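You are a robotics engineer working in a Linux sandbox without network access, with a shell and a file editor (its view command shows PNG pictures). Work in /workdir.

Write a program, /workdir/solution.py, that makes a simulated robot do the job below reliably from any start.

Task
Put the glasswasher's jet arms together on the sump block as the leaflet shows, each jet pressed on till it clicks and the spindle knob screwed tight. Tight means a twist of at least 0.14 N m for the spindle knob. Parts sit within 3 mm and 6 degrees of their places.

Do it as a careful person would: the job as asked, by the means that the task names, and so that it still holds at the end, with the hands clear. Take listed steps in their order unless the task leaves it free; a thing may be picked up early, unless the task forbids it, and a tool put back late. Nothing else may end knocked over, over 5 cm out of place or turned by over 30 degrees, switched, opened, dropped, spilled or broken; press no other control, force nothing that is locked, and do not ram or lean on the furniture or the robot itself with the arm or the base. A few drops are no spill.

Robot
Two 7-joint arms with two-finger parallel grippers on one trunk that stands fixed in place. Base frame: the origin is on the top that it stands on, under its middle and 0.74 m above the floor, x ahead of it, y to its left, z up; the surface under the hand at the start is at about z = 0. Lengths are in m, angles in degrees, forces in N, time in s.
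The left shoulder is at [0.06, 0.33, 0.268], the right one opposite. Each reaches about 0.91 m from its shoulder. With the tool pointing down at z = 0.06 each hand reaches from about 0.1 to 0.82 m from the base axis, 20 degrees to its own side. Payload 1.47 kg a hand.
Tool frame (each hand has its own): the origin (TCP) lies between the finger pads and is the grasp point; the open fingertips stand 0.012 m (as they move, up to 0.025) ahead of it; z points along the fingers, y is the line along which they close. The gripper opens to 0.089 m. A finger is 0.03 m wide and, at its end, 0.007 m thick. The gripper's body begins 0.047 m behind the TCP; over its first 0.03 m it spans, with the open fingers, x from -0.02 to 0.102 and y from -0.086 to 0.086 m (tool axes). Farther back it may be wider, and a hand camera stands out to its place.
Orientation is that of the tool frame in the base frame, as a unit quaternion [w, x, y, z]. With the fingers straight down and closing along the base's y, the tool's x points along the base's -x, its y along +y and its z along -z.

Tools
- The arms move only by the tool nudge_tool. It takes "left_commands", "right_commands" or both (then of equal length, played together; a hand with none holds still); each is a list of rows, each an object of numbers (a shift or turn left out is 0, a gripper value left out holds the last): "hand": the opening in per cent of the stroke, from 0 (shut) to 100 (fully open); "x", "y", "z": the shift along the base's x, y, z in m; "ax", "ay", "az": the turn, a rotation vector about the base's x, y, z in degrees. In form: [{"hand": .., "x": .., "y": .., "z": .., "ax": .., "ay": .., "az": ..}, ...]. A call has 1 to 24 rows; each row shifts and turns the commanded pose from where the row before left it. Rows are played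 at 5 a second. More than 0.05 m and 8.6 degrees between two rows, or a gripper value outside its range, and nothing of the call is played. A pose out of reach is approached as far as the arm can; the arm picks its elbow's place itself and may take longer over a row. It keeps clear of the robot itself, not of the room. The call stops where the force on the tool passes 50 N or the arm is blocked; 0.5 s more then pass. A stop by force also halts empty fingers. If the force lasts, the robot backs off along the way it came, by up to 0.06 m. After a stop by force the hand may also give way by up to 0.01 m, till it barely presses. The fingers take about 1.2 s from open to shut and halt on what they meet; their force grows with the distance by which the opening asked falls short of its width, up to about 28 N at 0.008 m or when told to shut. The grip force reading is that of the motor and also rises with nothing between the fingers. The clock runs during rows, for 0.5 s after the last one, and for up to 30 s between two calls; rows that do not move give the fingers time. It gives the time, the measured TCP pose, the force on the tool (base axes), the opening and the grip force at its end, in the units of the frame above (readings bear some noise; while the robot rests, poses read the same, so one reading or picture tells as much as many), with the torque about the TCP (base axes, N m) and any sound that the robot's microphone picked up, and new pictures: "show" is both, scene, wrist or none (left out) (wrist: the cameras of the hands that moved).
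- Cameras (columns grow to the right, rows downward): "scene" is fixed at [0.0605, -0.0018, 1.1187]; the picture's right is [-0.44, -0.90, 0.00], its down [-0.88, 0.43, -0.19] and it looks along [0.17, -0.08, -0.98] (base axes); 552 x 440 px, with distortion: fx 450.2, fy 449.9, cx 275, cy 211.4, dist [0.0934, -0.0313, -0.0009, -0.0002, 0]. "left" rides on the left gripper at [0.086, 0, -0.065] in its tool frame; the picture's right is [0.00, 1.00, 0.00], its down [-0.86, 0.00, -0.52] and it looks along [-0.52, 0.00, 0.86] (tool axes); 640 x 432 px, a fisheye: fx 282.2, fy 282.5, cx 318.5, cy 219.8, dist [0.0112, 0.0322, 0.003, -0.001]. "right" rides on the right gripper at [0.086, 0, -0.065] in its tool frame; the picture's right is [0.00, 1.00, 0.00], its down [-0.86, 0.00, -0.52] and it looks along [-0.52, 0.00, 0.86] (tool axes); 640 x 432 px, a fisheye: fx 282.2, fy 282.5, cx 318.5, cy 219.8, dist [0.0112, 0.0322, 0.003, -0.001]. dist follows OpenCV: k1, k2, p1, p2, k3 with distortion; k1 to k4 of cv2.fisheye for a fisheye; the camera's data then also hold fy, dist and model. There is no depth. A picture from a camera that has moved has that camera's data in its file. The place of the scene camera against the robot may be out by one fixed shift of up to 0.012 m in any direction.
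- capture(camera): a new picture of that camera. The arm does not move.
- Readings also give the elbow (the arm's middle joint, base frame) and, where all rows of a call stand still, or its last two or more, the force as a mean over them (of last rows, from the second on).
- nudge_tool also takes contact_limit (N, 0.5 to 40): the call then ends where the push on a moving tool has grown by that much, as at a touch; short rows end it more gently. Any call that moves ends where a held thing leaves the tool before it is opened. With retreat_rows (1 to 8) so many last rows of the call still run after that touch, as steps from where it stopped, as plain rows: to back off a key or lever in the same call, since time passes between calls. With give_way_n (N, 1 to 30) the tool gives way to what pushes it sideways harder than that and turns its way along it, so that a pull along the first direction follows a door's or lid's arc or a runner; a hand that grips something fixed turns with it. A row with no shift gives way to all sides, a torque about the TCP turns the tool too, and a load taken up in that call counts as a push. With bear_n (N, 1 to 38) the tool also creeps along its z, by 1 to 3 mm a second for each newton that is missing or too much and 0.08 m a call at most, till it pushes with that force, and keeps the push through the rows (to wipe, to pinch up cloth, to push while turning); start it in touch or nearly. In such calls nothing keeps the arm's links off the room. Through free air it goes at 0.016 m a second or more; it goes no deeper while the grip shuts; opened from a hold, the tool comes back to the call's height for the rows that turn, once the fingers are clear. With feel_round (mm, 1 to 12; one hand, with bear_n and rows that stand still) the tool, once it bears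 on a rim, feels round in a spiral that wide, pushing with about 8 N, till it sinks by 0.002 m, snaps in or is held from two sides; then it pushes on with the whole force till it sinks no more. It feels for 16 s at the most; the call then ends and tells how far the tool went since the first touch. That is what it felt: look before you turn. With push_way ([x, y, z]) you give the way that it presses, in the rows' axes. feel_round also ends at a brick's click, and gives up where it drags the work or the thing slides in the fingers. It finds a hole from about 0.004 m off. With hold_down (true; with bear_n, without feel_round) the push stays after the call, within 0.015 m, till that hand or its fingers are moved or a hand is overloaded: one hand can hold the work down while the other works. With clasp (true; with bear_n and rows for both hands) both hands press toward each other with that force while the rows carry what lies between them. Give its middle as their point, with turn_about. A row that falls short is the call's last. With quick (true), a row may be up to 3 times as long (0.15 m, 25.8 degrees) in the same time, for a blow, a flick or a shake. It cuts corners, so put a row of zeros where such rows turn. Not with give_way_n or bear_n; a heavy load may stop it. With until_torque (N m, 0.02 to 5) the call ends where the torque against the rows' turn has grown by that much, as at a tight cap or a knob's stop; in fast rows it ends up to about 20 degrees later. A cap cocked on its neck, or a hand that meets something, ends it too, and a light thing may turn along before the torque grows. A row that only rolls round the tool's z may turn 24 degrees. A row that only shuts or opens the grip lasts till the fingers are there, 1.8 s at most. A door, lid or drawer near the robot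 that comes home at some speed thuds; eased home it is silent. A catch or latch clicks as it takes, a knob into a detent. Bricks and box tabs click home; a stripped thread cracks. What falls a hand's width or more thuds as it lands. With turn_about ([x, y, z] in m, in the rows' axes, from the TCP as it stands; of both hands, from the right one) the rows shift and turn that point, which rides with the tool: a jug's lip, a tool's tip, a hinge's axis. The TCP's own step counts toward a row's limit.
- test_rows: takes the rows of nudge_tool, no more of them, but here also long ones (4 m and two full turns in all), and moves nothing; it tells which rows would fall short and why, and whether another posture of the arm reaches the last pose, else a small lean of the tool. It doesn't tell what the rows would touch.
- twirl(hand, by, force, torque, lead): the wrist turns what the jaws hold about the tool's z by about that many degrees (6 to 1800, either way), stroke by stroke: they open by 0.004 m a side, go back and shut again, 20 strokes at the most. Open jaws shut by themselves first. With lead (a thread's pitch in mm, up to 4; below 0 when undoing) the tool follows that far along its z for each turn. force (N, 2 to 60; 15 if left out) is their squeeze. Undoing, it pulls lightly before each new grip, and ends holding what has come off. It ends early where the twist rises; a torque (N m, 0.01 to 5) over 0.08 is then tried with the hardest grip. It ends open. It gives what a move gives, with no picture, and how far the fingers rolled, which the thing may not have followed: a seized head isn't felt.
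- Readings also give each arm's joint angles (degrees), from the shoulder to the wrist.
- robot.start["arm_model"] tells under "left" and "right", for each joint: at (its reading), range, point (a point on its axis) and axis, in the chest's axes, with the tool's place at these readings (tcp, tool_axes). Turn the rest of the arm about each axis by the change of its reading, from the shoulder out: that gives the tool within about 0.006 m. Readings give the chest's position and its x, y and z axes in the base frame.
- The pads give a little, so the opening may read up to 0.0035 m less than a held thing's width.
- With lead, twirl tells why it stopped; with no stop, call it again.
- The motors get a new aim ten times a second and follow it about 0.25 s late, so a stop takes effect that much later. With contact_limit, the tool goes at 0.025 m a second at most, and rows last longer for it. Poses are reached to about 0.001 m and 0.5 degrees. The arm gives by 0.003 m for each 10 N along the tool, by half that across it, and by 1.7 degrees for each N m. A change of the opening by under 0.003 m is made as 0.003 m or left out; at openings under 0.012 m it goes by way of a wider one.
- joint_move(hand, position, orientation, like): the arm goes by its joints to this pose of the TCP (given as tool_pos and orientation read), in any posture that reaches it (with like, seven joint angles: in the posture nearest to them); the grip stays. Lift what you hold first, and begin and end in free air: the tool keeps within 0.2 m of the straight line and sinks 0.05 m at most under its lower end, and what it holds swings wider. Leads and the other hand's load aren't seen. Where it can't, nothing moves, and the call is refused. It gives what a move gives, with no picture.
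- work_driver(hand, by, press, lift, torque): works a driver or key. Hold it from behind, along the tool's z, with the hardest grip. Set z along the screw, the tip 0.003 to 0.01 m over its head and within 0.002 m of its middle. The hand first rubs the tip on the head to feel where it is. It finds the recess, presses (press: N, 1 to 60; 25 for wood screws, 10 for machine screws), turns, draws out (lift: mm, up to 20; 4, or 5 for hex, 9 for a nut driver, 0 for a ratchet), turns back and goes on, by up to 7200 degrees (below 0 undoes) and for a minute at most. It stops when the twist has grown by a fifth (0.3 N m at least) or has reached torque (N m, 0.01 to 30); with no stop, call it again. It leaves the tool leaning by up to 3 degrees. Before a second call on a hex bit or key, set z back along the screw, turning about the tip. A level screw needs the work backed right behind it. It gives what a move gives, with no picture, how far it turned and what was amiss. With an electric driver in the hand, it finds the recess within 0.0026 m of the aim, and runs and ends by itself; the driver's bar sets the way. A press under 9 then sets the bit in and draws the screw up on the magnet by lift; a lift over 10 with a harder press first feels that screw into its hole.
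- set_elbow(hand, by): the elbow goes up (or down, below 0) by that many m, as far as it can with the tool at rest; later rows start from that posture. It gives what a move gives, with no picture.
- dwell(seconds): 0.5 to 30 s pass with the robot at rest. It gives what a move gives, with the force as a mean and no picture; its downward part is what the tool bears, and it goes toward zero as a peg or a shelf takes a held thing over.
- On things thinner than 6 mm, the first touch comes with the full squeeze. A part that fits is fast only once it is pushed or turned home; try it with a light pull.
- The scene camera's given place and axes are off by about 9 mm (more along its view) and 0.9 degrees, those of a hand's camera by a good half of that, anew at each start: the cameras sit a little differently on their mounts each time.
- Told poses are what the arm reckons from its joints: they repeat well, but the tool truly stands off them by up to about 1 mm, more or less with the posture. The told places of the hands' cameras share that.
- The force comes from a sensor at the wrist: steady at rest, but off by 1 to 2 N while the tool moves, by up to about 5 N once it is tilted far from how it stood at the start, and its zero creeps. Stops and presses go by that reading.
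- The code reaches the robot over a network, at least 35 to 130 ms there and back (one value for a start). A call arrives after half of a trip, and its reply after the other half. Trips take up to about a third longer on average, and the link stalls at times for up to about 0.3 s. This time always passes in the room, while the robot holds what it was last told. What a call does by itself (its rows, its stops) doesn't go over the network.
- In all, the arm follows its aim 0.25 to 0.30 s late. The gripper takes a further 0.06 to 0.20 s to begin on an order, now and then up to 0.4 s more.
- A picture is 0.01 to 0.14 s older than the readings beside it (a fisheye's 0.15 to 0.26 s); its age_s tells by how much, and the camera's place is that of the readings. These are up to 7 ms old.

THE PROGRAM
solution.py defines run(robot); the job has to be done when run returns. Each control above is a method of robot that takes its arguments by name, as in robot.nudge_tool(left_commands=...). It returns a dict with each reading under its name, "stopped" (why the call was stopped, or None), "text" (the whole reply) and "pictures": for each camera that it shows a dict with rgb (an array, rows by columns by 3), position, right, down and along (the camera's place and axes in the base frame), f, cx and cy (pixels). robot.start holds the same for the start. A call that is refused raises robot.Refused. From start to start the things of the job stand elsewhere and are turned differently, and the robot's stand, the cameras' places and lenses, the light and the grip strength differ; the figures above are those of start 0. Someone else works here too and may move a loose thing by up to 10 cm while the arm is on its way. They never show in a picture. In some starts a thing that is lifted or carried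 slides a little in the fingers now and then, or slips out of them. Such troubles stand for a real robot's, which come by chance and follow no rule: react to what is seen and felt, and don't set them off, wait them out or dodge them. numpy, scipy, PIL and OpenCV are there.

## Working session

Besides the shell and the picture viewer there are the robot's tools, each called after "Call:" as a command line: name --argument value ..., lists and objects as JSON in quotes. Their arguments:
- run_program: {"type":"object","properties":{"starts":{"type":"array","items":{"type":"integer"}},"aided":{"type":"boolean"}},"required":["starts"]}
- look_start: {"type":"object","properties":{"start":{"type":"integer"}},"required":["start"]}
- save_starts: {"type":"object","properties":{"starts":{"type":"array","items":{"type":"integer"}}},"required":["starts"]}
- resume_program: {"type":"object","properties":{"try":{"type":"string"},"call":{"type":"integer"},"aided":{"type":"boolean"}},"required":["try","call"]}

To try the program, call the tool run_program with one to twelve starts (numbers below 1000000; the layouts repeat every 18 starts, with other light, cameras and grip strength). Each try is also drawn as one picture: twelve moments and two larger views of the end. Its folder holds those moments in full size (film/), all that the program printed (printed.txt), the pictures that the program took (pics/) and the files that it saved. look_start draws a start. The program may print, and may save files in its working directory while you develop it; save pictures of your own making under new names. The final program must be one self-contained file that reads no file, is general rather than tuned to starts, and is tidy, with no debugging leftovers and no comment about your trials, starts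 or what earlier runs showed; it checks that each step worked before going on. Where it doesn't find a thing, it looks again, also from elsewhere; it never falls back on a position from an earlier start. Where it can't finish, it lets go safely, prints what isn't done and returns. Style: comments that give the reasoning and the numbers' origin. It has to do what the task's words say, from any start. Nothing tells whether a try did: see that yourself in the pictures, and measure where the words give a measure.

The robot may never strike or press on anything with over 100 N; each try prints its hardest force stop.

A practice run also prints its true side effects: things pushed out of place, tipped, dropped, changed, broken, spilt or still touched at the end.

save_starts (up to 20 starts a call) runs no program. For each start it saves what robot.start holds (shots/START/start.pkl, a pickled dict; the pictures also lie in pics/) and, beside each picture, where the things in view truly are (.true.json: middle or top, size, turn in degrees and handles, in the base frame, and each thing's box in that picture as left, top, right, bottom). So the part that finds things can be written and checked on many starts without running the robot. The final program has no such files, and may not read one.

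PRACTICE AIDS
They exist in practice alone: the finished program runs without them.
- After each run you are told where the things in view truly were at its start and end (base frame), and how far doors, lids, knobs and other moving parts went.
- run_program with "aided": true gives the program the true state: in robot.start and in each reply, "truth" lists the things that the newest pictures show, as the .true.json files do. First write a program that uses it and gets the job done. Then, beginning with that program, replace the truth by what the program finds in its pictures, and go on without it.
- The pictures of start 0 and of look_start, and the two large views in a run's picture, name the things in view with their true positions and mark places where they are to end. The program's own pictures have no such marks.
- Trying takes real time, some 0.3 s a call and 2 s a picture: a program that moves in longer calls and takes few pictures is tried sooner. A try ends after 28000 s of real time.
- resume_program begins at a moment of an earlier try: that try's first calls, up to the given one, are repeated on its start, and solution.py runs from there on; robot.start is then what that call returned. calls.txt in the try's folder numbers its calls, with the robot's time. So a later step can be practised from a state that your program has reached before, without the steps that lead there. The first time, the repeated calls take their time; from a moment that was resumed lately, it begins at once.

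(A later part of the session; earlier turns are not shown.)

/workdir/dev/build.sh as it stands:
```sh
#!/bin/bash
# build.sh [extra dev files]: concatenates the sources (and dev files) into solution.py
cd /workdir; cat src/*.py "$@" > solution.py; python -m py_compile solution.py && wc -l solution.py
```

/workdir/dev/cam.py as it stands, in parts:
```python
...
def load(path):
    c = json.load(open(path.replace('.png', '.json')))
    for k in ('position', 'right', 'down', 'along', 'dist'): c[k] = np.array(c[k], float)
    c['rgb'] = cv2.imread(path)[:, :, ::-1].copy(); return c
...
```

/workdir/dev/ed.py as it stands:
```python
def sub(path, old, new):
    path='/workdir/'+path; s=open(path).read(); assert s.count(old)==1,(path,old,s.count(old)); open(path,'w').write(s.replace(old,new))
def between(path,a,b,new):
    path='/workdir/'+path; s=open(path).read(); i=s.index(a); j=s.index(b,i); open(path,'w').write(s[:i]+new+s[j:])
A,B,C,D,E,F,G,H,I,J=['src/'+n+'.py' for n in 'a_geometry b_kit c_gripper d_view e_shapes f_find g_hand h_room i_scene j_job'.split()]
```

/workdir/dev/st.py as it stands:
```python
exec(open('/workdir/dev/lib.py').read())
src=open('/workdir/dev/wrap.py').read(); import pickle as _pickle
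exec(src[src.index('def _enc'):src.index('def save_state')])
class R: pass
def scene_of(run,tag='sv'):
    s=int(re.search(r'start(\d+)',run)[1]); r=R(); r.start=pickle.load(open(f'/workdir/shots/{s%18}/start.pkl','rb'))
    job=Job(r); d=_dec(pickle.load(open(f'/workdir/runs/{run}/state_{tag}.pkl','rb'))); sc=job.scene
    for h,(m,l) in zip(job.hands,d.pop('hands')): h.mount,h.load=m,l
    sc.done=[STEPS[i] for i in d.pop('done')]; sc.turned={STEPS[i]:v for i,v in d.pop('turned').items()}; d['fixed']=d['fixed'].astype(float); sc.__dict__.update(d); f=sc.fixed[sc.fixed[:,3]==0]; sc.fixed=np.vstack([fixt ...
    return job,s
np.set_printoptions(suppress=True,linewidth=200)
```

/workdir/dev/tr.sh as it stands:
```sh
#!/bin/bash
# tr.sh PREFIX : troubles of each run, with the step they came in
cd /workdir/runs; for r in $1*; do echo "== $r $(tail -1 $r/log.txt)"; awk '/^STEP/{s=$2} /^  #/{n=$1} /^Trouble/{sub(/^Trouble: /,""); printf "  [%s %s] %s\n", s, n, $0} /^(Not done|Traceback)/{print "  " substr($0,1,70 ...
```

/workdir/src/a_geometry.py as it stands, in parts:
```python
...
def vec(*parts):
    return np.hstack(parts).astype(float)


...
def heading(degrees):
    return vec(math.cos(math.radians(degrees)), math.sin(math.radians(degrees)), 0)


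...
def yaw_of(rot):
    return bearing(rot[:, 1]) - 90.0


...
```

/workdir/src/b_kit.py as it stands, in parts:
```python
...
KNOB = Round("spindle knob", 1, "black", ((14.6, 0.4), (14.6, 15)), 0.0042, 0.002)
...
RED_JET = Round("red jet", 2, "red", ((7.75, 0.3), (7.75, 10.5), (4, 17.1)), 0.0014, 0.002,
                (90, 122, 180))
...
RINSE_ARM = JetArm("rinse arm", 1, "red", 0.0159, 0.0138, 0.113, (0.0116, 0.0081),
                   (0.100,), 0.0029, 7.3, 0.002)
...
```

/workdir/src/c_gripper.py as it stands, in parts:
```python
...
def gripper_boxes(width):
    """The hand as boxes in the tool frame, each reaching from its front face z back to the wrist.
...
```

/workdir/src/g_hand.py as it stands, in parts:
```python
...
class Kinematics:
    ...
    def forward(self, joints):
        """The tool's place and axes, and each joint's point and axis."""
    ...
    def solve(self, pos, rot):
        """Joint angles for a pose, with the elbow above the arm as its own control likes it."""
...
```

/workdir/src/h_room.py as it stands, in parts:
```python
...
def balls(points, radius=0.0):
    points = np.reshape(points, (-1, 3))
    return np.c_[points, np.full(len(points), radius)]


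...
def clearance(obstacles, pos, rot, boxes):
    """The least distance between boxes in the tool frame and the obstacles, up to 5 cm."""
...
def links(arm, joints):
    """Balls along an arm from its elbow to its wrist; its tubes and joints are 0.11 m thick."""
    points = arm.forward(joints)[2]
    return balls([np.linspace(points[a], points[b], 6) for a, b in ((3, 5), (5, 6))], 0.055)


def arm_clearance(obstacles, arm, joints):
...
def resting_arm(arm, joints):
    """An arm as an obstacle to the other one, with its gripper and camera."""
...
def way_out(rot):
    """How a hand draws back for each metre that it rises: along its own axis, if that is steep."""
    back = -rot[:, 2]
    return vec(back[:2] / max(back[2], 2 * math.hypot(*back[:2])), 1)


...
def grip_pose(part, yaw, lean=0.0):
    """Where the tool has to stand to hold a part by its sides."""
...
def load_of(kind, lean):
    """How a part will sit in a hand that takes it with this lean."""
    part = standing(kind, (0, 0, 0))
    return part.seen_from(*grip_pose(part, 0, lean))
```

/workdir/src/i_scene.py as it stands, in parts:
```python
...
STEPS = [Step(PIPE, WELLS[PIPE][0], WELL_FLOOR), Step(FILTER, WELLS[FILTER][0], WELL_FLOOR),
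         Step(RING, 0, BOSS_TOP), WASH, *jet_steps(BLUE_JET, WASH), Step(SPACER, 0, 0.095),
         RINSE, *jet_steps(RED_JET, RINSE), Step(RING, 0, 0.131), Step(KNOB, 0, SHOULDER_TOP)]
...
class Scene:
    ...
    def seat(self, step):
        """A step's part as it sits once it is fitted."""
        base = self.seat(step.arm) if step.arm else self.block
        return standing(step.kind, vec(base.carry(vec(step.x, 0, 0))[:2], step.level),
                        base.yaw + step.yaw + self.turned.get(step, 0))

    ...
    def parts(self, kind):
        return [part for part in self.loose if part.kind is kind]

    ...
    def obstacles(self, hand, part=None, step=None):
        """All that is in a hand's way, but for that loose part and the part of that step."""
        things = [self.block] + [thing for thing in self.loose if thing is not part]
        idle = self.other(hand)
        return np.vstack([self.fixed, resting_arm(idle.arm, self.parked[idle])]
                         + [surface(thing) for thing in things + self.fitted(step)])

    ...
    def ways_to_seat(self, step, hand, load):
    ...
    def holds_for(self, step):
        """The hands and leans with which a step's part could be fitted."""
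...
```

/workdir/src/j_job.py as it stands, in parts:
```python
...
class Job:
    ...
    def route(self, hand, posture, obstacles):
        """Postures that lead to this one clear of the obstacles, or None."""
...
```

```bash
cd /workdir && ls runs/023_start17 && cat > dev/t.py <<'E'
exec(open('/workdir/dev/lib.py').read())
P=pickle.load(open('/workdir/runs/023_start17/probe.pkl','rb'))
import itertools
for key,g in itertools.groupby(P,key=lambda p:(p[0],p[1],p[3],p[4])):
    g=list(g); print(key)
    for z in (0.0,0.08,0.16,0.25):
        print('   ',z,['%4d:%s'%(p[6],'   -  ' if not p[10] else ('%.3f%s'%(0.06+p[10][2],'o' if 'other' in p[10][1] else 'b') if p[10][0]==3 else 'row%d%s '%(p[10][0],'o' if 'other' in p[10][1] else 'b'))) for p in g if p[5]==z])
E
python dev/t.py | tr -d "',"
```

```text
calls.txt
film
film.png
pics
printed.txt
probe.pkl
solution.py
(right 10 213 0.089)
    0.0 [ -85:row2b   -65:0.169o  -45:0.166b  -25:0.151b    0:0.139o]
    0.08 [ -85:0.179o  -65:0.186o  -45:0.155o  -25:0.139b    0:row2o ]
    0.16 [ -85:0.194o  -65:0.210o  -45:0.160o  -25:0.135o    0:row2o ]
    0.25 [ -85:0.223o  -65:0.204o  -45:0.158o  -25:0.119o    0:row2o ]
(right 10 213 0.03)
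    0.0 [ -85:row2b   -65:0.169o  -45:0.147o  -25:0.139o    0:0.139o]
    0.08 [ -85:0.179o  -65:0.186o  -45:0.148o  -25:0.127o    0:row2o ]
    0.16 [ -85:0.194o  -65:0.183o  -45:0.153o  -25:0.135o    0:row2o ]
    0.25 [ -85:0.206o  -65:0.193o  -45:0.149o  -25:0.111o    0:row2o ]
(right 10 123 0.03)
    0.0 [ -85:row1b   -65:0.169o  -45:0.147o  -25:0.139o    0:0.137o]
    0.08 [ -85:0.179o  -65:0.172o  -45:0.148o  -25:0.126o    0:row2o ]
    0.16 [ -85:0.198o  -65:0.190o  -45:0.157o  -25:0.130o    0:row2o ]
    0.25 [ -85:0.194o  -65:0.165o  -45:0.140o  -25:0.130o    0:row2o ]
(right 10 168 0.03)
    0.0 [ -85:row1b   -65:0.169o  -45:0.148o  -25:0.141o    0:0.143o]
    0.08 [ -85:0.189o  -65:0.172o  -45:0.149o  -25:0.128o    0:row2o ]
    0.16 [ -85:0.189o  -65:0.182o  -45:0.169o  -25:0.141o    0:row2o ]
    0.25 [ -85:0.202o  -65:0.166o  -45:0.124o  -25:0.101o    0:row2o ]
(right 10 290 0.03)
    0.0 [ -85:row1b   -65:0.183b  -45:0.179b  -25:0.137o    0:0.147o]
    0.08 [ -85:0.179o  -65:0.172o  -45:0.165b  -25:0.130o    0:row2o ]
    0.16 [ -85:0.237o  -65:0.240o  -45:0.162o  -25:0.137o    0:row2o ]
    0.25 [ -85:0.244o  -65:0.203o  -45:0.149o  -25:0.132o    0:row2o ]
(left 10 213 0.089)
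    0.0 [ -85:row2b   -65:0.169o  -45:0.166b  -25:0.151b    0:0.137o]
    0.08 [ -85:0.179o  -65:0.186o  -45:0.153o  -25:0.137b    0:row2o ]
    0.16 [ -85:0.194o  -65:0.210o  -45:0.158o  -25:0.135o    0:row2o ]
    0.25 [ -85:0.223o  -65:0.204o  -45:0.158o  -25:0.119o    0:row2o ]
(left 10 213 0.03)
    0.0 [ -85:row2b   -65:0.169o  -45:0.147o  -25:0.139b    0:0.137o]
    0.08 [ -85:0.179o  -65:0.186o  -45:0.148o  -25:0.126o    0:row2o ]
    0.16 [ -85:0.194o  -65:0.182o  -45:0.152o  -25:0.135o    0:row2o ]
    0.25 [ -85:0.206o  -65:0.193o  -45:0.149o  -25:0.111o    0:row2o ]
(left 10 123 0.03)
    0.0 [ -85:row1b   -65:0.169o  -45:0.147o  -25:0.137b    0:0.136o]
    0.08 [ -85:0.179o  -65:0.172o  -45:0.148o  -25:0.126o    0:row2o ]
    0.16 [ -85:0.198o  -65:0.190o  -45:0.156o  -25:0.130o    0:row2o ]
    0.25 [ -85:0.194o  -65:0.165o  -45:0.140o  -25:0.130o    0:row2o ]
(left 10 168 0.03)
    0.0 [ -85:row2b   -65:0.169o  -45:0.147o  -25:0.140o    0:0.141o]
    0.08 [ -85:0.189o  -65:0.172o  -45:0.148o  -25:0.128o    0:row2o ]
    0.16 [ -85:0.189o  -65:0.182o  -45:0.169o  -25:0.140o    0:row2o ]
    0.25 [ -85:0.202o  -65:0.166o  -45:0.124o  -25:0.101o    0:row2o ]
(left 10 290 0.03)
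    0.0 [ -85:row1b   -65:0.183b  -45:0.179b  -25:0.137o    0:0.147o]
    0.08 [ -85:0.179o  -65:0.172o  -45:0.165b  -25:0.128o    0:row2o ]
    0.16 [ -85:0.237o  -65:0.238o  -45:0.162o  -25:0.137o    0:row2o ]
    0.25 [ -85:0.245o  -65:0.203o  -45:0.149o  -25:0.133o    0:row2o ]
(left 55 213 0.089)
    0.0 [ -85:row2b   -65:0.169o  -45:0.177o  -25:0.174o    0:0.176o]
    0.08 [ -85:0.202o  -65:0.186o  -45:0.189o  -25:0.175o    0:0.165o]
    0.16 [ -85:0.212o  -65:0.202o  -45:0.211o  -25:0.179o    0:0.166o]
    0.25 [ -85:0.233o  -65:0.235o  -45:0.221o  -25:0.179o    0:row2b ]
(left 55 213 0.03)
    0.0 [ -85:row2b   -65:0.169o  -45:0.177o  -25:0.174o    0:0.176o]
    0.08 [ -85:0.202o  -65:0.186o  -45:0.189o  -25:0.175o    0:0.165o]
    0.16 [ -85:0.212o  -65:0.202o  -45:0.193o  -25:0.179o    0:0.166o]
    0.25 [ -85:0.219o  -65:0.210o  -45:0.207o  -25:0.170o    0:row2b ]
(left 55 123 0.03)
    0.0 [ -85:row1b   -65:0.169o  -45:0.177o  -25:0.174o    0:0.176o]
    0.08 [ -85:0.202o  -65:0.186o  -45:0.182o  -25:0.174o    0:0.165o]
    0.16 [ -85:0.202o  -65:0.195o  -45:0.199o  -25:0.182o    0:row2b ]
    0.25 [ -85:0.220o  -65:0.207o  -45:0.195o  -25:0.174o    0:row2b ]
(left 55 168 0.03)
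    0.0 [ -85:row1b   -65:0.169o  -45:0.177o  -25:0.174o    0:0.176o]
    0.08 [ -85:0.202o  -65:0.186o  -45:0.182o  -25:0.175o    0:0.165o]
    0.16 [ -85:0.215o  -65:0.191o  -45:0.196o  -25:0.193o    0:row2b ]
    0.25 [ -85:0.216o  -65:0.203o  -45:0.196o  -25:0.173o    0:row2b ]
(left 55 290 0.03)
    0.0 [ -85:row1b   -65:0.183b  -45:0.179o  -25:0.174o    0:0.176o]
    0.08 [ -85:0.202o  -65:0.186o  -45:0.182o  -25:0.175o    0:0.165o]
    0.16 [ -85:0.202o  -65:0.229o  -45:0.233o  -25:0.187o    0:0.158o]
    0.25 [ -85:0.271o  -65:0.254o  -45:0.212o  -25:0.186o    0:row2b ]
```

```bash
cd /workdir && cat > dev/t.py <<'E'
exec(open('/workdir/dev/st.py').read())
job,s=scene_of('014_start53'); sc=job.scene
P=[p for p in pickle.load(open('/workdir/runs/023_start17/probe.pkl','rb')) if p[10] and p[10][0]==3 and 'other' in p[10][1]]
def model(arm,joints,a,r,a2,r2):
    pos,rot,pts,ax=arm.forward(joints)
    out=[]
    for t in np.linspace(0,1,6):
        c=arm.shoulder+t*(pts[3]-arm.shoulder)
        for sg in (-1,0,1): out.append([*(c+sg*(a+(a2-a)*t)*ax[1]),r+(r2-r)*t])
    return np.array(out)
def res(q):
    out=[]
    for side,sw,j,yaw,op,z,b,rot,e,hd,(row,why,short) in P:
        idle=job.hands[0] if side=='right' else job.hands[1]
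        out.append(clearance(model(idle.arm,j,*q),e+short*hd,rot,gripper_boxes(op)))
    return np.array(out)
from scipy.optimize import least_squares
r=least_squares(res,[0.06,0.066,0.05,0.066],diff_step=0.02); print(r.x.round(3), np.percentile(res(r.x),[0,5,25,50,75,95,100]).round(3))
for q in ([0.06,0.066,0.06,0.066],[0.065,0.07,0.065,0.07],[0.06,0.075,0.06,0.075],[0.07,0.07,0.07,0.07],[0,0.13,0,0.13]): print(q,np.percentile(res(q),[0,5,25,50,75,95,100]).round(3))
x=res([0.065,0.07,0.065,0.07])
for z in (0,0.08,0.16,0.25): print(z,[ (b,np.round(1000*np.mean([v for v,p in zip(x,P) if p[5]==z and p[6]==b and p[1]==10] or [np.nan]))) for b in (-85,-65,-45,-25,0)])
E
python dev/t.py
```

```text
[ 0.068  0.047  0.172 -0.027] [-0.038 -0.023 -0.008  0.001  0.008  0.019  0.045]
[0.06, 0.066, 0.06, 0.066] [-0.066 -0.043 -0.023 -0.013 -0.004  0.009  0.013]
[0.065, 0.07, 0.065, 0.07] [-0.07  -0.051 -0.03  -0.02  -0.012  0.002  0.009]
[0.06, 0.075, 0.06, 0.075] [-0.075 -0.052 -0.032 -0.022 -0.013 -0.     0.004]
[0.07, 0.07, 0.07, 0.07] [-0.07  -0.055 -0.032 -0.023 -0.015 -0.003  0.01 ]
[0, 0.13, 0, 0.13] [-0.092 -0.068 -0.052 -0.03  -0.014  0.003  0.007]
0 [(-85, np.float64(nan)), (-65, np.float64(-34.0)), (-45, np.float64(-33.0)), (-25, np.float64(-21.0)), (0, np.float64(4.0))]
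0.08 [(-85, np.float64(-33.0)), (-65, np.float64(-31.0)), (-45, np.float64(-32.0)), (-25, np.float64(-30.0)), (0, np.float64(nan))]
0.16 [(-85, np.float64(-12.0)), (-65, np.float64(-9.0)), (-45, np.float64(-22.0)), (-25, np.float64(-22.0)), (0, np.float64(nan))]
0.25 [(-85, np.float64(-0.0)), (-65, np.float64(-12.0)), (-45, np.float64(-18.0)), (-25, np.float64(-19.0)), (0, np.float64(nan))]
```

```bash
cd /workdir && python - <<'E'
exec(open('/workdir/dev/ed.py').read())
between(H,'def resting_arm','def lowest','''def resting_arm(arm, joints):
    """An arm as an obstacle to the other one, with its gripper and camera."""
    pos, rot, points, axes = arm.forward(joints)
    gripper = [pos + rot @ vec(x, 0, z) for x, z in ((0, -0.02), (0, -0.1), (0.06, -0.08))]
    # The shoulder's and the elbow's motors stand out sideways from the upper arm.
    upper = [np.linspace(arm.shoulder, points[3], 7) + side * axes[1] for side in (-0.06, 0, 0.06)]
    return np.vstack([balls(upper, 0.066), links(arm, joints), balls(gripper, 0.075)])


''')
E
cat > dev/t.py <<'E'
exec(open('/workdir/dev/st.py').read())
job,s=scene_of('014_start53'); sc=job.scene; L,Rr=job.hands
part=sc.parts(RINSE_ARM)[0]
ob=sc.obstacles(Rr,part); idle=resting_arm(L.arm,sc.parked[L])
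for along in (0,0.03,0.06):
 for lean in (0,8,-8,15,-15,22):
  for t in (0,180):
    pos,rot=grip_pose(part,part.yaw+t,lean); pos=pos+along*heading(33); boxes=gripper_boxes(2*(part.kind.radius+0.003))
    r=[min(clearance(o,pos+rise*way_out(rot),rot,boxes) for rise in np.arange(0,0.2,0.03)) for o in (idle[:21],idle[21:],sc.fixed)]
    print(along,lean,t,np.round(np.array(r)*1000), Rr.arm.solve(pos,rot) is not None)
E
python dev/t.py
```

```text
0 0 0 [-18.  50.  38.] True
0 0 180 [-18.  50.  38.] True
0 8 0 [-14.  50.  28.] True
0 8 180 [-13.  42.  37.] True
0 -8 0 [-13.  50.  37.] True
0 -8 180 [-14.  50.  39.] True
0 15 0 [ 3. 50. 12.] True
0 15 180 [ 3. -3. 37.] True
0 -15 0 [ 3. 35. 37.] True
0 -15 180 [ 3. 50. 12.] True
0 22 0 [ 16.  50. -24.] True
0 22 180 [ 17. -23.  37.] True
0.03 0 0 [-15.  50.  37.] True
0.03 0 180 [-15.  50.  37.] True
0.03 8 0 [-18.  50.  37.] True
0.03 8 180 [ 4. 16. 37.] True
0.03 -8 0 [ 4. 50. 37.] True
0.03 -8 180 [-18.  50.  37.] True
0.03 15 0 [-14.  50.  16.] True
0.03 15 180 [ 18. -19.  37.] True
0.03 -15 0 [18.  9. 37.] True
0.03 -15 180 [-14.  50.  37.] True
0.03 22 0 [  3.  50. -11.] True
0.03 22 180 [ 35. -42.  38.] True
0.06 0 0 [ 2. 50. 40.] True
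0.06 0 180 [ 2. 41. 40.] True
0.06 8 0 [-16.  50.  37.] True
0.06 8 180 [19. -6. 42.] True
0.06 -8 0 [19. 30. 42.] True
0.06 -8 180 [-16.  50.  37.] True
0.06 15 0 [-18.  50.  30.] True
0.06 15 180 [ 37. -22.  43.] True
0.06 -15 0 [ 37. -19.  43.] True
0.06 -15 180 [-18.  50.  37.] True
0.06 22 0 [-13.  50.  11.] True
0.06 22 180 [ 50. -60.  45.] True
```

```bash
cd /workdir && sed -i 's/balls(upper, 0.066), links/balls(upper, 0.058), links/' src/h_room.py && (python dev/t_dry.py runs/013* > /tmp/d1.txt & python dev/t_dry.py runs/014* > /tmp/d2.txt; wait; cat /tmp/d1.txt /tmp/d2.txt)
```

```text
0 ovL fiR slR reR15 >(0.15,0.15,l15,t0) waL blR blR blR blL blR blR spR spL8 >(0.15,0.00,l8,t0) reR >(0.39,-0.39,l0,t0) riL reR reR slL spR | swings [25, 49] t=15
1 ovR fiR slR waL blR blR blR blL blR8 blR22 >(0.12,0.15,l22,t0) blR spL reR >(0.54,-0.45,l0,t0) reL8 >(0.15,0.00,l8,t0) riL reR reL@20 slR spR15 >(0.12,0.12,l15,t0) spR | swings [27, 44] t=12
2 ovR fiR15 slR blL >(0.51,0.42,l0,t0) waL blR blR blR blL blR8 blL spR reL >(0.15,0.00,l0,t0) riL reR reR15 slR8 spR | swings [24, 38] t=12
3 ovR fiR8 slR waL blR blR blR blL blR8 blL8 spR riL reR reL@20 slR spR | swings [25, 39] t=10
4 ovR fiR slR blL >(0.54,0.24,l0,t0) spL15 >(0.54,0.33,l15,t0) spR15 >(0.12,0.15,l15,t0) waL blR blR blR blL blR blL8 spR riR-8 reR reR8 slR spL | swings [24, 43] t=13
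5 ovR fiL8^0.22 slR waL blR blR blR blL blR blL spR riL reR reL8 slR8 spR22 >(0.12,0.15,l22,t0) spR | swings [29, 42] t=10
6 ovR fiR slR reL22 >(0.33,0.03,l22,t0) waL blR blR blR blR blR blL spR8 riL reR reR slR spR | swings [16, 35] t=9
7 ovL8 fiR slL waL blR blR blR blL blR blR spR reR >(0.54,-0.45,l0,t0) riL reR reL@20 slL8 spR | swings [26, 34] t=11
8 ovR fiR slR blL >(0.15,0.00,l0,t0) blL22 >(0.54,0.45,l22,t0) reR >(0.39,-0.45,l0,t0) waL blR blR blR blL blR8 blL8 spR33 >(0.15,0.03,l33,t0) spR riL reR reR slR spR | swings [26, 43] t=14
9 ovR fiR8 slR reR8 >(0.36,-0.60,l8,t0) waL blR blR blR blL blR blL spR riL reR reR15 slL8 spR | swings [22, 39] t=12
10 ovR fiR15 slL blR15 >(0.54,-0.42,l15,t0) waL blL blL blL8@20[T8] blL blR8@30[T8] blR spR reL8 >(0.27,0.09,l8,t0) riR-15 reR reR slR15 spR15 >(0.15,0.12,l15,t0) spR | swings [24, 41] t=12
11 ovR fiR slR blL8 >(0.15,0.03,l8,t0) waL blR blR blL^0.25 blR8 blL8 blR15 spR28 >(0.54,-0.45,l28,t0) spR riL reR reR slL spR | swings [25, 40] t=11
12 ovR8 fiR slR spL22 >(0.54,0.30,l22,t0) waL blR blR blR blL blR blL spR reL >(0.15,0.00,l0,t0) riL reR reL8 !!13:noseat slR spL | swings [34, 41] t=12
13 ovR fiR slR spR22 >(0.15,0.12,l22,t0) blL22 >(0.42,0.39,l22,t0) reL >(0.42,-0.03,l0,t0) waL^0.25 blR blR blR blR blR blL spR riR reR reR22[T15] slR spR | swings [15, 41] t=14
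14 ovR fiR slR waL blR blR blR blL blR8 blL8 spR8 riR15 reR reL@20 slR spR | swings [19, 36] t=11
15 ovR fiL8^0.25 slR blL >(0.54,0.36,l0,t0) spL22 >(0.54,0.45,l22,t0) reL15 >(0.36,0.21,l15,t0) waL blR blL blR blL blR blL8 spL reR >(0.48,-0.45,l0,t0) riR reR reR slR spR | swings [40, 40] t=15
16 ovL fiL8^0.22 slR blL >(0.54,0.21,l0,t0) spR >(0.51,-0.54,l0,t0) waL blR blR blR blL blR blL spR riR15 reR reR15 slL spR | swings [27, 38] t=12
17 ovR fiL15 >(0.36,0.00,l15,t0) fiR slR spR22 >(0.21,0.09,l22,t0) waL blR blR blR blR blR8 blR8 spR riR-15 reR reR8[T8] slL spR | swings [13, 46] t=13
```

```bash
cd /workdir && cat > dev/t.py <<'E'
exec(open('/workdir/dev/t_dry.py').read())
for run in ('014_start48','014_start49','014_start46','014_start53'):
    job,s=scene_of(run); sc=job.scene; sc.done=STEPS[:12]; sc.loose=[p for p in sc.loose if p.kind in (RED_JET,KNOB)]
    print(s%18,sc.block.pos.round(3),np.degrees(sc.parked[job.hands[1]]).round(),np.degrees(sc.parked[job.hands[0]]).round())
    for st in STEPS[12:14]:
        print('  seat',sc.seat(st).pos.round(3),[(h.side[0],l) for h,l in sc.holds_for(st)])
        for h,l in sc.holds_for(st)[:3]:
            ws=list(sc.ways_to_seat(st,h,load_of(st.kind,l)))
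            ob=sc.obstacles(h); h.joints=sc.parked[h]; h.width=0.015; h.load=load_of(st.kind,l)
            print('    ',h.side,l,[(round(yaw_of(w.rot)),round(1000*clearance(ob,*h.arm.forward(w.posture)[:2],gripper_boxes(0.015))),round(1000*arm_clearance(ob,h.arm,w.posture)),job.route(h,w.posture,ob) is not None) for w in ws[:8]]); h.load=None
E
python dev/t.py
```

```text
12 [ 0.327 -0.168  0.   ] [-65. -41.  -0. 135.   0.  86.  -0.] [-35. -41.  -0. 135.   0.  86.  -0.]
  seat [ 0.427 -0.168  0.131] [('l', 0), ('r', 0), ('l', 8), ('r', 8), ('l', -8), ('r', -8), ('l', 15), ('r', 15), ('l', -15), ('r', -15)]
     left 0 [(-180, 50, 170, True), (-190, 50, 170, True), (-170, 50, 170, True), (0, 50, 170, True), (-200, 50, 170, True), (10, 50, 170, True), (-160, 50, 170, True), (-10, 50, 170, True)]
     right 0 [(-180, 50, 223, True), (-170, 50, 223, True), (-190, 50, 223, True), (-160, 50, 223, True), (-200, 50, 223, True), (-150, 50, 223, True), (-10, 50, 222, True), (-210, 50, 223, True)]
     left 8 [(-180, 50, 190, True), (-190, 50, 149, True), (-170, 50, 187, True), (0, 50, 156, True), (-200, 50, 150, True), (10, 50, 154, True), (-160, 50, 186, True), (-10, 50, 157, True)]
  seat [ 0.227 -0.168  0.131] [('l', 0), ('r', 0), ('l', 8), ('r', 8), ('l', -8), ('r', -8), ('l', 15), ('r', 15), ('l', -15), ('r', -15)]
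     left 0 [(-160, 5, 10, True), (-170, 3, 10, True), (-150, 4, 10, True), (-130, 2, 10, True)]
     right 0 [(-180, 50, 160, True), (-170, 50, 160, True), (-190, 50, 160, True), (0, 50, 160, True), (-160, 50, 160, True), (-200, 50, 160, True), (-10, 50, 160, True), (-150, 50, 160, True)]
     left 8 [(-180, 39, 49, True), (-190, 37, 46, True), (-170, 41, 50, True), (-200, 30, 43, True), (-160, 44, 51, True), (-210, 23, 39, True), (-220, 17, 33, True), (-150, 46, 51, True)]
13 [ 0.276 -0.317  0.   ] [-65. -41.  -0. 135.  -0.  86.  -0.] [-10. -41.  -0. 135.   0.  86.  -0.]
  seat [ 0.376 -0.317  0.131] [('r', 0), ('r', 8), ('l', -8), ('r', -8), ('l', 15), ('r', 15), ('l', -15), ('r', -15)]
     right 0 [(-180, 50, 222, True), (-170, 50, 222, True), (-190, 50, 222, True), (-160, 50, 222, True), (-200, 50, 222, True), (-150, 50, 222, True), (-210, 50, 222, True), (-140, 50, 222, True)]
     right 8 [(-180, 50, 181, True), (-170, 50, 181, True), (-190, 50, 181, True), (-160, 50, 183, True), (-200, 50, 183, True), (-150, 50, 186, True), (-210, 50, 186, True), (-140, 50, 190, True)]
     left -8 [(-240, 50, 124, True), (-250, 50, 127, True)]
  seat [ 0.176 -0.317  0.131] [('r', 22)]
     right 22 [(-180, 50, 245, True), (-170, 50, 244, True), (-160, 50, 242, True), (-190, 50, 239, True), (-150, 50, 232, True), (-200, 50, 231, True), (-210, 50, 217, True), (-140, 50, 220, True)]
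10 [ 0.226 -0.167  0.   ] [-65. -41.  -0. 135.   0.  86.  -0.] [-35. -41.   0. 135.  -0.  86.   0.]
  seat [ 0.326 -0.167  0.131] [('l', 0), ('r', 0), ('l', 8), ('r', 8), ('l', -8), ('r', -8), ('l', 15), ('r', 15), ('l', -15), ('r', -15)]
     left 0 [(-180, 50, 138, True), (-190, 50, 138, True), (0, 50, 138, True), (-170, 50, 138, True), (-200, 50, 138, True), (10, 50, 138, True), (-10, 50, 138, True), (-160, 50, 138, True)]
     right 0 [(-180, 50, 225, True), (-170, 50, 225, True), (-190, 50, 225, True), (-160, 50, 225, True), (0, 50, 224, True), (-200, 50, 225, True), (-150, 50, 225, True), (-10, 50, 224, True)]
     left 8 [(-180, 50, 158, True), (-190, 50, 155, True), (0, 50, 118, True), (-170, 50, 160, True), (-200, 50, 152, True), (10, 50, 117, True), (-10, 50, 120, True), (-160, 50, 160, True)]
  seat [ 0.126 -0.167  0.131] [('r', 0), ('r', 8), ('r', -8), ('r', 15), ('r', -15)]
     right 0 [(-180, 45, 98, True), (0, 45, 98, True), (-170, 48, 98, True), (-190, 46, 98, True), (-10, 46, 98, True), (-160, 50, 98, True), (10, 48, 98, True), (-200, 46, 98, True)]
     right 8 [(-180, 50, 119, True), (-170, 50, 113, True), (-190, 49, 125, True), (-10, 47, 76, True), (-160, 50, 107, True), (-200, 45, 127, True), (-20, 50, 70, True), (-150, 50, 100, True)]
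     right -8 [(0, 50, 119, True), (-190, 47, 76, True), (-10, 49, 125, True), (10, 50, 113, True), (-200, 50, 70, True), (-20, 45, 127, True), (20, 50, 107, True), (-210, 48, 65, True)]
17 [ 0.326 -0.267  0.   ] [-65. -41.   0. 135.   0.  86.   0.] [-10. -41.   0. 135.  -0.  86.  -0.]
  seat [ 0.426 -0.267  0.131] [('r', 0), ('l', 8), ('r', 8), ('l', -8), ('r', -8), ('l', 15), ('r', 15), ('l', -15), ('r', -15)]
     right 0 [(-180, 50, 226, True), (-170, 50, 226, True), (-190, 50, 226, True), (-160, 50, 226, True), (-200, 50, 226, True), (-150, 50, 226, True), (-210, 50, 226, True), (-140, 50, 226, True)]
     left 8 [(-10, 50, 137, True), (-20, 50, 138, True), (-30, 50, 141, True), (-100, 50, 161, True), (-80, 50, 157, True), (-90, 50, 162, True)]
     right 8 [(-180, 50, 185, True), (-170, 50, 185, True), (-190, 50, 185, True), (-160, 50, 187, True), (-200, 50, 187, True), (-150, 50, 190, True), (-210, 50, 190, True), (-140, 50, 195, True)]
  seat [ 0.226 -0.267  0.131] [('r', 8), ('r', -8), ('l', 15), ('r', 15), ('r', -15)]
     right 8 [(-180, 50, 241, True), (-170, 50, 237, True), (-190, 50, 244, True), (-160, 50, 231, True), (-200, 50, 247, True), (-150, 50, 225, True), (-210, 50, 249, True), (-140, 50, 219, True)]
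     right -8 [(-10, 39, 244, True), (-20, 48, 247, True), (-30, 50, 249, True), (-40, 48, 250, True), (60, 42, 208, True), (70, 50, 203, True), (80, 50, 200, True), (-270, 47, 197, True)]
     left 15 [(-170, 42, 67, True), (-160, 38, 67, True), (-150, 35, 62, True), (-180, 45, 66, True), (-190, 45, 63, True), (-200, 23, 49, True), (-140, 32, 55, True), (-130, 28, 47, True)]
```

```bash
cd /workdir && dev/build.sh dev/wrap.py dev/wrap2.py
```

```text
2036 solution.py
```

Call:
run_program --starts '[67,66]' --aided true

```text
start 67: the program ran to its end; ended at 611 s after 430 calls; force stops 0; side effects: none; picture: runs/024_start67/film.png
truly, at the start (base frame, m): filter middle [0.376, -0.566, 0.025], turned -16.0 degrees; overflow pipe middle [0.381, -0.645, 0.026], turned -24.0 degrees; slip ring middle [0.179, -0.122, 0.005], turned -157.0 degrees; slip ring middle [0.245, -0.091, 0.005], turned 36.0 degrees; wash arm middle [0.473, 0.183, 0.014], turned 73.0 degrees; spacer middle [0.307, -0.623, 0.011], turned -100.0 degrees; rinse arm middle [0.243, 0.081, 0.011], turned 82.0 degrees; blue jet middle [0.304, -0.038, 0.009], turned 171.0 degrees; blue jet middle [0.346, -0.134, 0.009], turned 53.0 degrees; blue jet middle [0.397, -0.327, 0.009], turned -149.0 degrees; blue jet middle [0.154, -0.296, 0.009], turned 111.0 degrees; blue jet middle [0.368, 0.137, 0.009], turned 161.0 degrees; blue jet middle [0.326, 0.042, 0.009], turned 134.0 degrees; red jet middle [0.247, -0.166, 0.009], turned 141.0 degrees; red jet middle [0.2, -0.479, 0.009], turned -100.0 degrees; spindle knob middle [0.103, -0.455, 0.008], turned -95.0 degrees
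truly, at the end (base frame, m): filter middle [0.274, -0.386, 0.033], turned 144.0 degrees; overflow pipe middle [0.275, -0.249, 0.034], turned -45.0 degrees; slip ring middle [0.179, -0.122, 0.005], turned -157.0 degrees; slip ring middle [0.275, -0.317, 0.071], turned -16.0 degrees; wash arm middle [0.473, 0.183, 0.014], turned 73.0 degrees; spacer middle [0.307, -0.623, 0.011], turned -100.0 degrees; rinse arm middle [0.243, 0.081, 0.011], turned 82.0 degrees; blue jet middle [0.304, -0.038, 0.009], turned 171.0 degrees; blue jet middle [0.346, -0.134, 0.009], turned 53.0 degrees; blue jet middle [0.397, -0.327, 0.009], turned -149.0 degrees; blue jet middle [0.154, -0.296, 0.009], turned 111.0 degrees; blue jet middle [0.368, 0.137, 0.009], turned 161.0 degrees; blue jet middle [0.326, 0.042, 0.009], turned 134.0 degrees; red jet middle [0.247, -0.166, 0.009], turned 141.0 degrees; red jet middle [0.2, -0.479, 0.009], turned -100.0 degrees; spindle knob middle [0.149, 0.122, 0.008], turned 6.0 degrees

start 66: the program ran to its end; ended at 1134 s after 856 calls; force stops 0; side effects: none; picture: runs/024_start66/film.png
truly, at the start (base frame, m): filter middle [0.378, -0.339, 0.025], turned -173.0 degrees; overflow pipe middle [0.23, -0.439, 0.026], turned -180.0 degrees; slip ring middle [0.163, 0.138, 0.005], turned 97.0 degrees; slip ring middle [0.244, 0.124, 0.005], turned -125.0 degrees; wash arm middle [0.397, 0.236, 0.014], turned -87.0 degrees; spacer middle [0.433, -0.45, 0.011], turned -131.0 degrees; rinse arm middle [0.32, 0.302, 0.011], turned -84.0 degrees; blue jet middle [0.205, -0.112, 0.009], turned -106.0 degrees; blue jet middle [0.149, -0.026, 0.009], turned 178.0 degrees; blue jet middle [0.408, -0.014, 0.009],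 turned 162.0 degrees; blue jet middle [0.209, 0.027, 0.009], turned 19.0 degrees; blue jet middle [0.459, 0.384, 0.009], turned 113.0 degrees; blue jet middle [0.437, -0.205, 0.009], turned 0.0 degrees; red jet middle [0.157, -0.135, 0.009], turned -60.0 degrees; red jet middle [0.236, -0.172, 0.009], turned -47.0 degrees; spindle knob middle [0.156, -0.277, 0.008], turned 70.0 degrees
truly, at the end (base frame, m): filter middle [0.325, -0.235, 0.033], turned -113.0 degrees; overflow pipe middle [0.325, -0.099, 0.034], turned -100.0 degrees; slip ring middle [0.325, -0.168, 0.136], turned 178.0 degrees; wash arm middle [0.325, -0.168, 0.089], turned -90.0 degrees; spacer middle [0.325, -0.168, 0.106], turned -89.0 degrees; rinse arm middle [0.325, -0.168, 0.128], turned 0.0 degrees; blue jet middle [0.325, -0.084, 0.104], turned -120.0 degrees; blue jet middle [0.326, -0.288, 0.104], turned -161.0 degrees; blue jet middle [0.325, -0.12, 0.104], turned -149.0 degrees; blue jet middle [0.326, -0.252, 0.104], turned 39.0 degrees; blue jet middle [0.325, -0.048, 0.104], turned 18.0 degrees; blue jet middle [0.326, -0.216, 0.104], turned 118.0 degrees; red jet middle [0.225, -0.168, 0.14], turned -167.0 degrees; red jet middle [0.425, -0.168, 0.14], turned -14.0 degrees; spindle knob middle [0.325, -0.167, 0.149], turned 41.0 degrees
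```

```bash
cd /workdir && dev/tr.sh 024; grep -v "^  #" runs/024_start67/log.txt | cut -c1-190 | sed -n 20,90p
```

```text
== 024_start66 cpu 39
  [10 #450] the spacer is no longer between the fingers.
  [13 #642] the red jet cannot be brought to its seat.
== 024_start67 cpu 63
  [3 #158] the fingers met something beside the blue jet.
  [3 #208] the fingers met something beside the blue jet.
  [3 #263] the fingers met something beside the blue jet.
  [3 #320] the fingers met something beside the blue jet.
  [3 #372] the fingers met something beside the blue jet.
  [3 #427] the fingers met something beside the blue jet.
  Not done: fit the wash arm, fit the blue jet, fit the blue jet, fit th
PICK filter right [ 0.373 -0.562  0.   ] tilt 0 yaw -220 lean -0
FIT find_again filter d[ 2.8 -3.7  0. ] r[0. 0. 0.] at [ 376.1 -566.1    0. ] yaw 0.0 worth 0.61 
FIT check_load filter d[ 0.2 -0.1  0. ] r[0. 0. 0.] at [ 375.7 -565.8   49.5] yaw -220.0 worth 0.62 free [-0.8 -0.1 54.8] tilt -0.4 w0.67
FIT check_load filter d[-0.  0.  0.] r[0. 0. 0.] at [ 273.8 -386.8  234.4] yaw -60.2 worth 0.59 free [ 0.2 -0.2 54.4] tilt 0.2 w0.62
FIT measure_block block d[-2.  1.  0.] r[0.  0.  0.1] at [ 272.3 -317.     0. ] yaw -90.1 worth 0.78 
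FIT check_load filter d[0.2 0.2 0. ] r[0. 0. 0.] at [ 273.9 -386.3   50.6] yaw -60.2 worth 0.59 free [-0.6 -0.  54.4] tilt -0.4 w0.64
FIT measure_block block d[-0.4  0.5  0. ] r[ 0.   0.  -0.2] at [ 274.  -317.5    0. ] yaw -90.4 worth 0.55 
FIT check_seated filter d[-0.7 -0.1  0.7] r[0. 0. 0.] at [ 272.8 -385.6    8.7] yaw -90.4 worth 0.69 
STATE 1 after call 96 time 122.7
STEP 2 slip ring 0
PICK slip ring right [ 0.245 -0.091  0.   ] tilt 0 yaw -130 lean -0
FIT find_again slip ring d[0.6 0.1 0. ] r[0. 0. 0.] at [245.2 -90.7   0. ] yaw 0.0 worth 0.87 
FIT check_load slip ring d[0.  0.1 0. ] r[0. 0. 0.] at [244.9 -91.1  50.5] yaw -130.0 worth 0.72 free [-1.8  0.  27.1] tilt -1.7 w0.83
FIT check_load slip ring d[-0.1  0.   0. ] r[0. 0. 0.] at [ 253.4 -317.6  176.1] yaw -180.3 worth 0.69 free [-1.6  0.  27. ] tilt -1.6 w0.79
FIT measure_block block d[ 0.1 -0.4  0. ] r[0. 0. 0.] at [ 274.1 -317.9    0. ] yaw -90.4 worth 0.60 
     TEXT ['the right tool went since the first touch: [-0.0003, -0.0007, 0.0]', 'stopped in row 3 (right hand): it sank and bears again, or is held from two sides; the commanded pose is now
FIT check_seated slip ring d[0.6 1.2 0.2] r[0. 0. 0.] at [ 275.4 -317.2   66.2] yaw -90.4 worth 0.69 
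STATE 2 after call 123 time 158.7
STEP 3 wash arm 0
PICK spindle knob right [ 0.103 -0.456  0.   ] tilt 0 yaw -250 lean 22
FIT find_again spindle knob d[0.1 0.8 0. ] r[0. 0. 0.] at [ 103.5 -455.4    0. ] yaw 0.0 worth 0.86 
FIT check_load spindle knob d[1.  0.6 0. ] r[0. 0. 0.] at [ 108.9 -474.4   50.3] yaw -250.0 worth 0.48 free [ 7.   0.3 32.5] tilt 0.2 w0.65
SETDOWN spindle knob 22
LEFT AT [0.15 0.12 0.  ] 0
PICK blue jet left [ 0.155 -0.296  0.   ] tilt 0 yaw -140 lean 28
FIT find_again blue jet d[-0.6 -1.2  0. ] r[0. 0. 0.] at [ 154.  -296.8    0. ] yaw 0.0 worth 0.82 
Trouble: the fingers met something beside the blue jet.
FIT fit_block block d[0.5 0.7 0. ] r[0.  0.  0.4] at [ 275.3 -317.7    0. ] yaw -90.0 worth 0.69 
SURVEY block [ 275 -318] -90; leaflet [ 465 -324] -6; wash arm [473 183] 73; rinse arm [243  80] 82; spindle knob [151 123]; blue jet [368 137]; blue jet [326  42]; blue jet [ 346 -134]; blu
STEP 3 wash arm 0
PICK blue jet left [ 0.155 -0.296  0.   ] tilt 0 yaw -140 lean 28
FIT find_again blue jet d[-1.4 -1.1  0. ] r[0. 0. 0.] at [ 153.7 -296.8    0. ] yaw 0.0 worth 0.78 
Trouble: the fingers met something beside the blue jet.
FIT fit_block block d[0.4 0.2 0. ] r[0.  0.  0.4] at [ 275.2 -318.2    0. ] yaw -90.0 worth 0.73 
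SURVEY block [ 275 -318] -90; leaflet [ 465 -324] -6; wash arm [473 183] 73; rinse arm [243  81] 82; spindle knob [151 123]; blue jet [368 137]; blue jet [326  42]; blue jet [304 -38]; blue 
STEP 3 wash arm 0
PICK blue jet right [ 0.156 -0.294  0.   ] tilt 0 yaw -140 lean 28
FIT find_again blue jet d[-2.3 -2.6  0. ] r[0. 0. 0.] at [ 153.2 -296.8    0. ] yaw 0.0 worth 0.79 
Trouble: the fingers met something beside the blue jet.
FIT fit_block block d[0.5 0.8 0. ] r[0.  0.  0.6] at [ 275.3 -317.6    0. ] yaw -89.7 worth 0.73 
SURVEY block [ 275 -318] -90; leaflet [ 465 -324] -6; wash arm [473 183] 73; rinse arm [243  80] 82; spindle knob [150 123]; blue jet [367 137]; blue jet [326  42]; blue jet [ 345 -134]; blu
STEP 3 wash arm 0
PICK blue jet right [ 0.155 -0.295  0.   ] tilt 0 yaw -140 lean 28
FIT find_again blue jet d[-1.7 -1.1  0. ] r[0. 0. 0.] at [ 153.6 -296.2    0. ] yaw 0.0 worth 0.77 
Trouble: the fingers met something beside the blue jet.
FIT fit_block block d[0.4 0.7 0. ] r[0.  0.  0.3] at [ 275.2 -317.7    0. ] yaw -90.1 worth 0.79 
SURVEY block [ 275 -318] -90; leaflet [ 465 -324] -6; wash arm [472 183] 73; rinse arm [243  81] 82; spindle knob [151 123]; blue jet [368 137]; blue jet [326  43]; blue jet [304 -38]; blue 
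STEP 3 wash arm 0
PICK blue jet left [ 0.153 -0.294  0.   ] tilt 0 yaw -140 lean 28
FIT find_again blue jet d[ 1.3 -2.3  0. ] r[0. 0. 0.] at [ 154.  -296.8    0. ] yaw 0.0 worth 0.80 
Trouble: the fingers met something beside the blue jet.
FIT fit_block block d[0.7 0.6 0. ] r[0.  0.  0.5] at [ 275.5 -317.8    0. ] yaw -89.9 worth 0.82 
SURVEY block [ 275 -318] -90; leaflet [ 465 -324] -6; wash arm [473 183] 73; rinse arm [243  81] 82; blue jet [369 137]; spindle knob [151 123]; blue jet [326  43]; blue jet [304 -38]; blue 
STEP 3 wash arm 0
PICK blue jet right [ 0.156 -0.295  0.   ] tilt 0 yaw -140 lean 28
FIT find_again blue jet d[-2.9 -1.2  0. ] r[0. 0. 0.] at [ 153.5 -296.5    0. ] yaw 0.0 worth 0.86 
Trouble: the fingers met something beside the blue jet.
Not done: fit the wash arm, fit the blue jet, fit the blue jet, fit the blue jet, fit the blue jet, fit the blue jet, fit the blue jet, fit the spacer, fit the rinse arm, fit the red jet, fi
cpu 63
```

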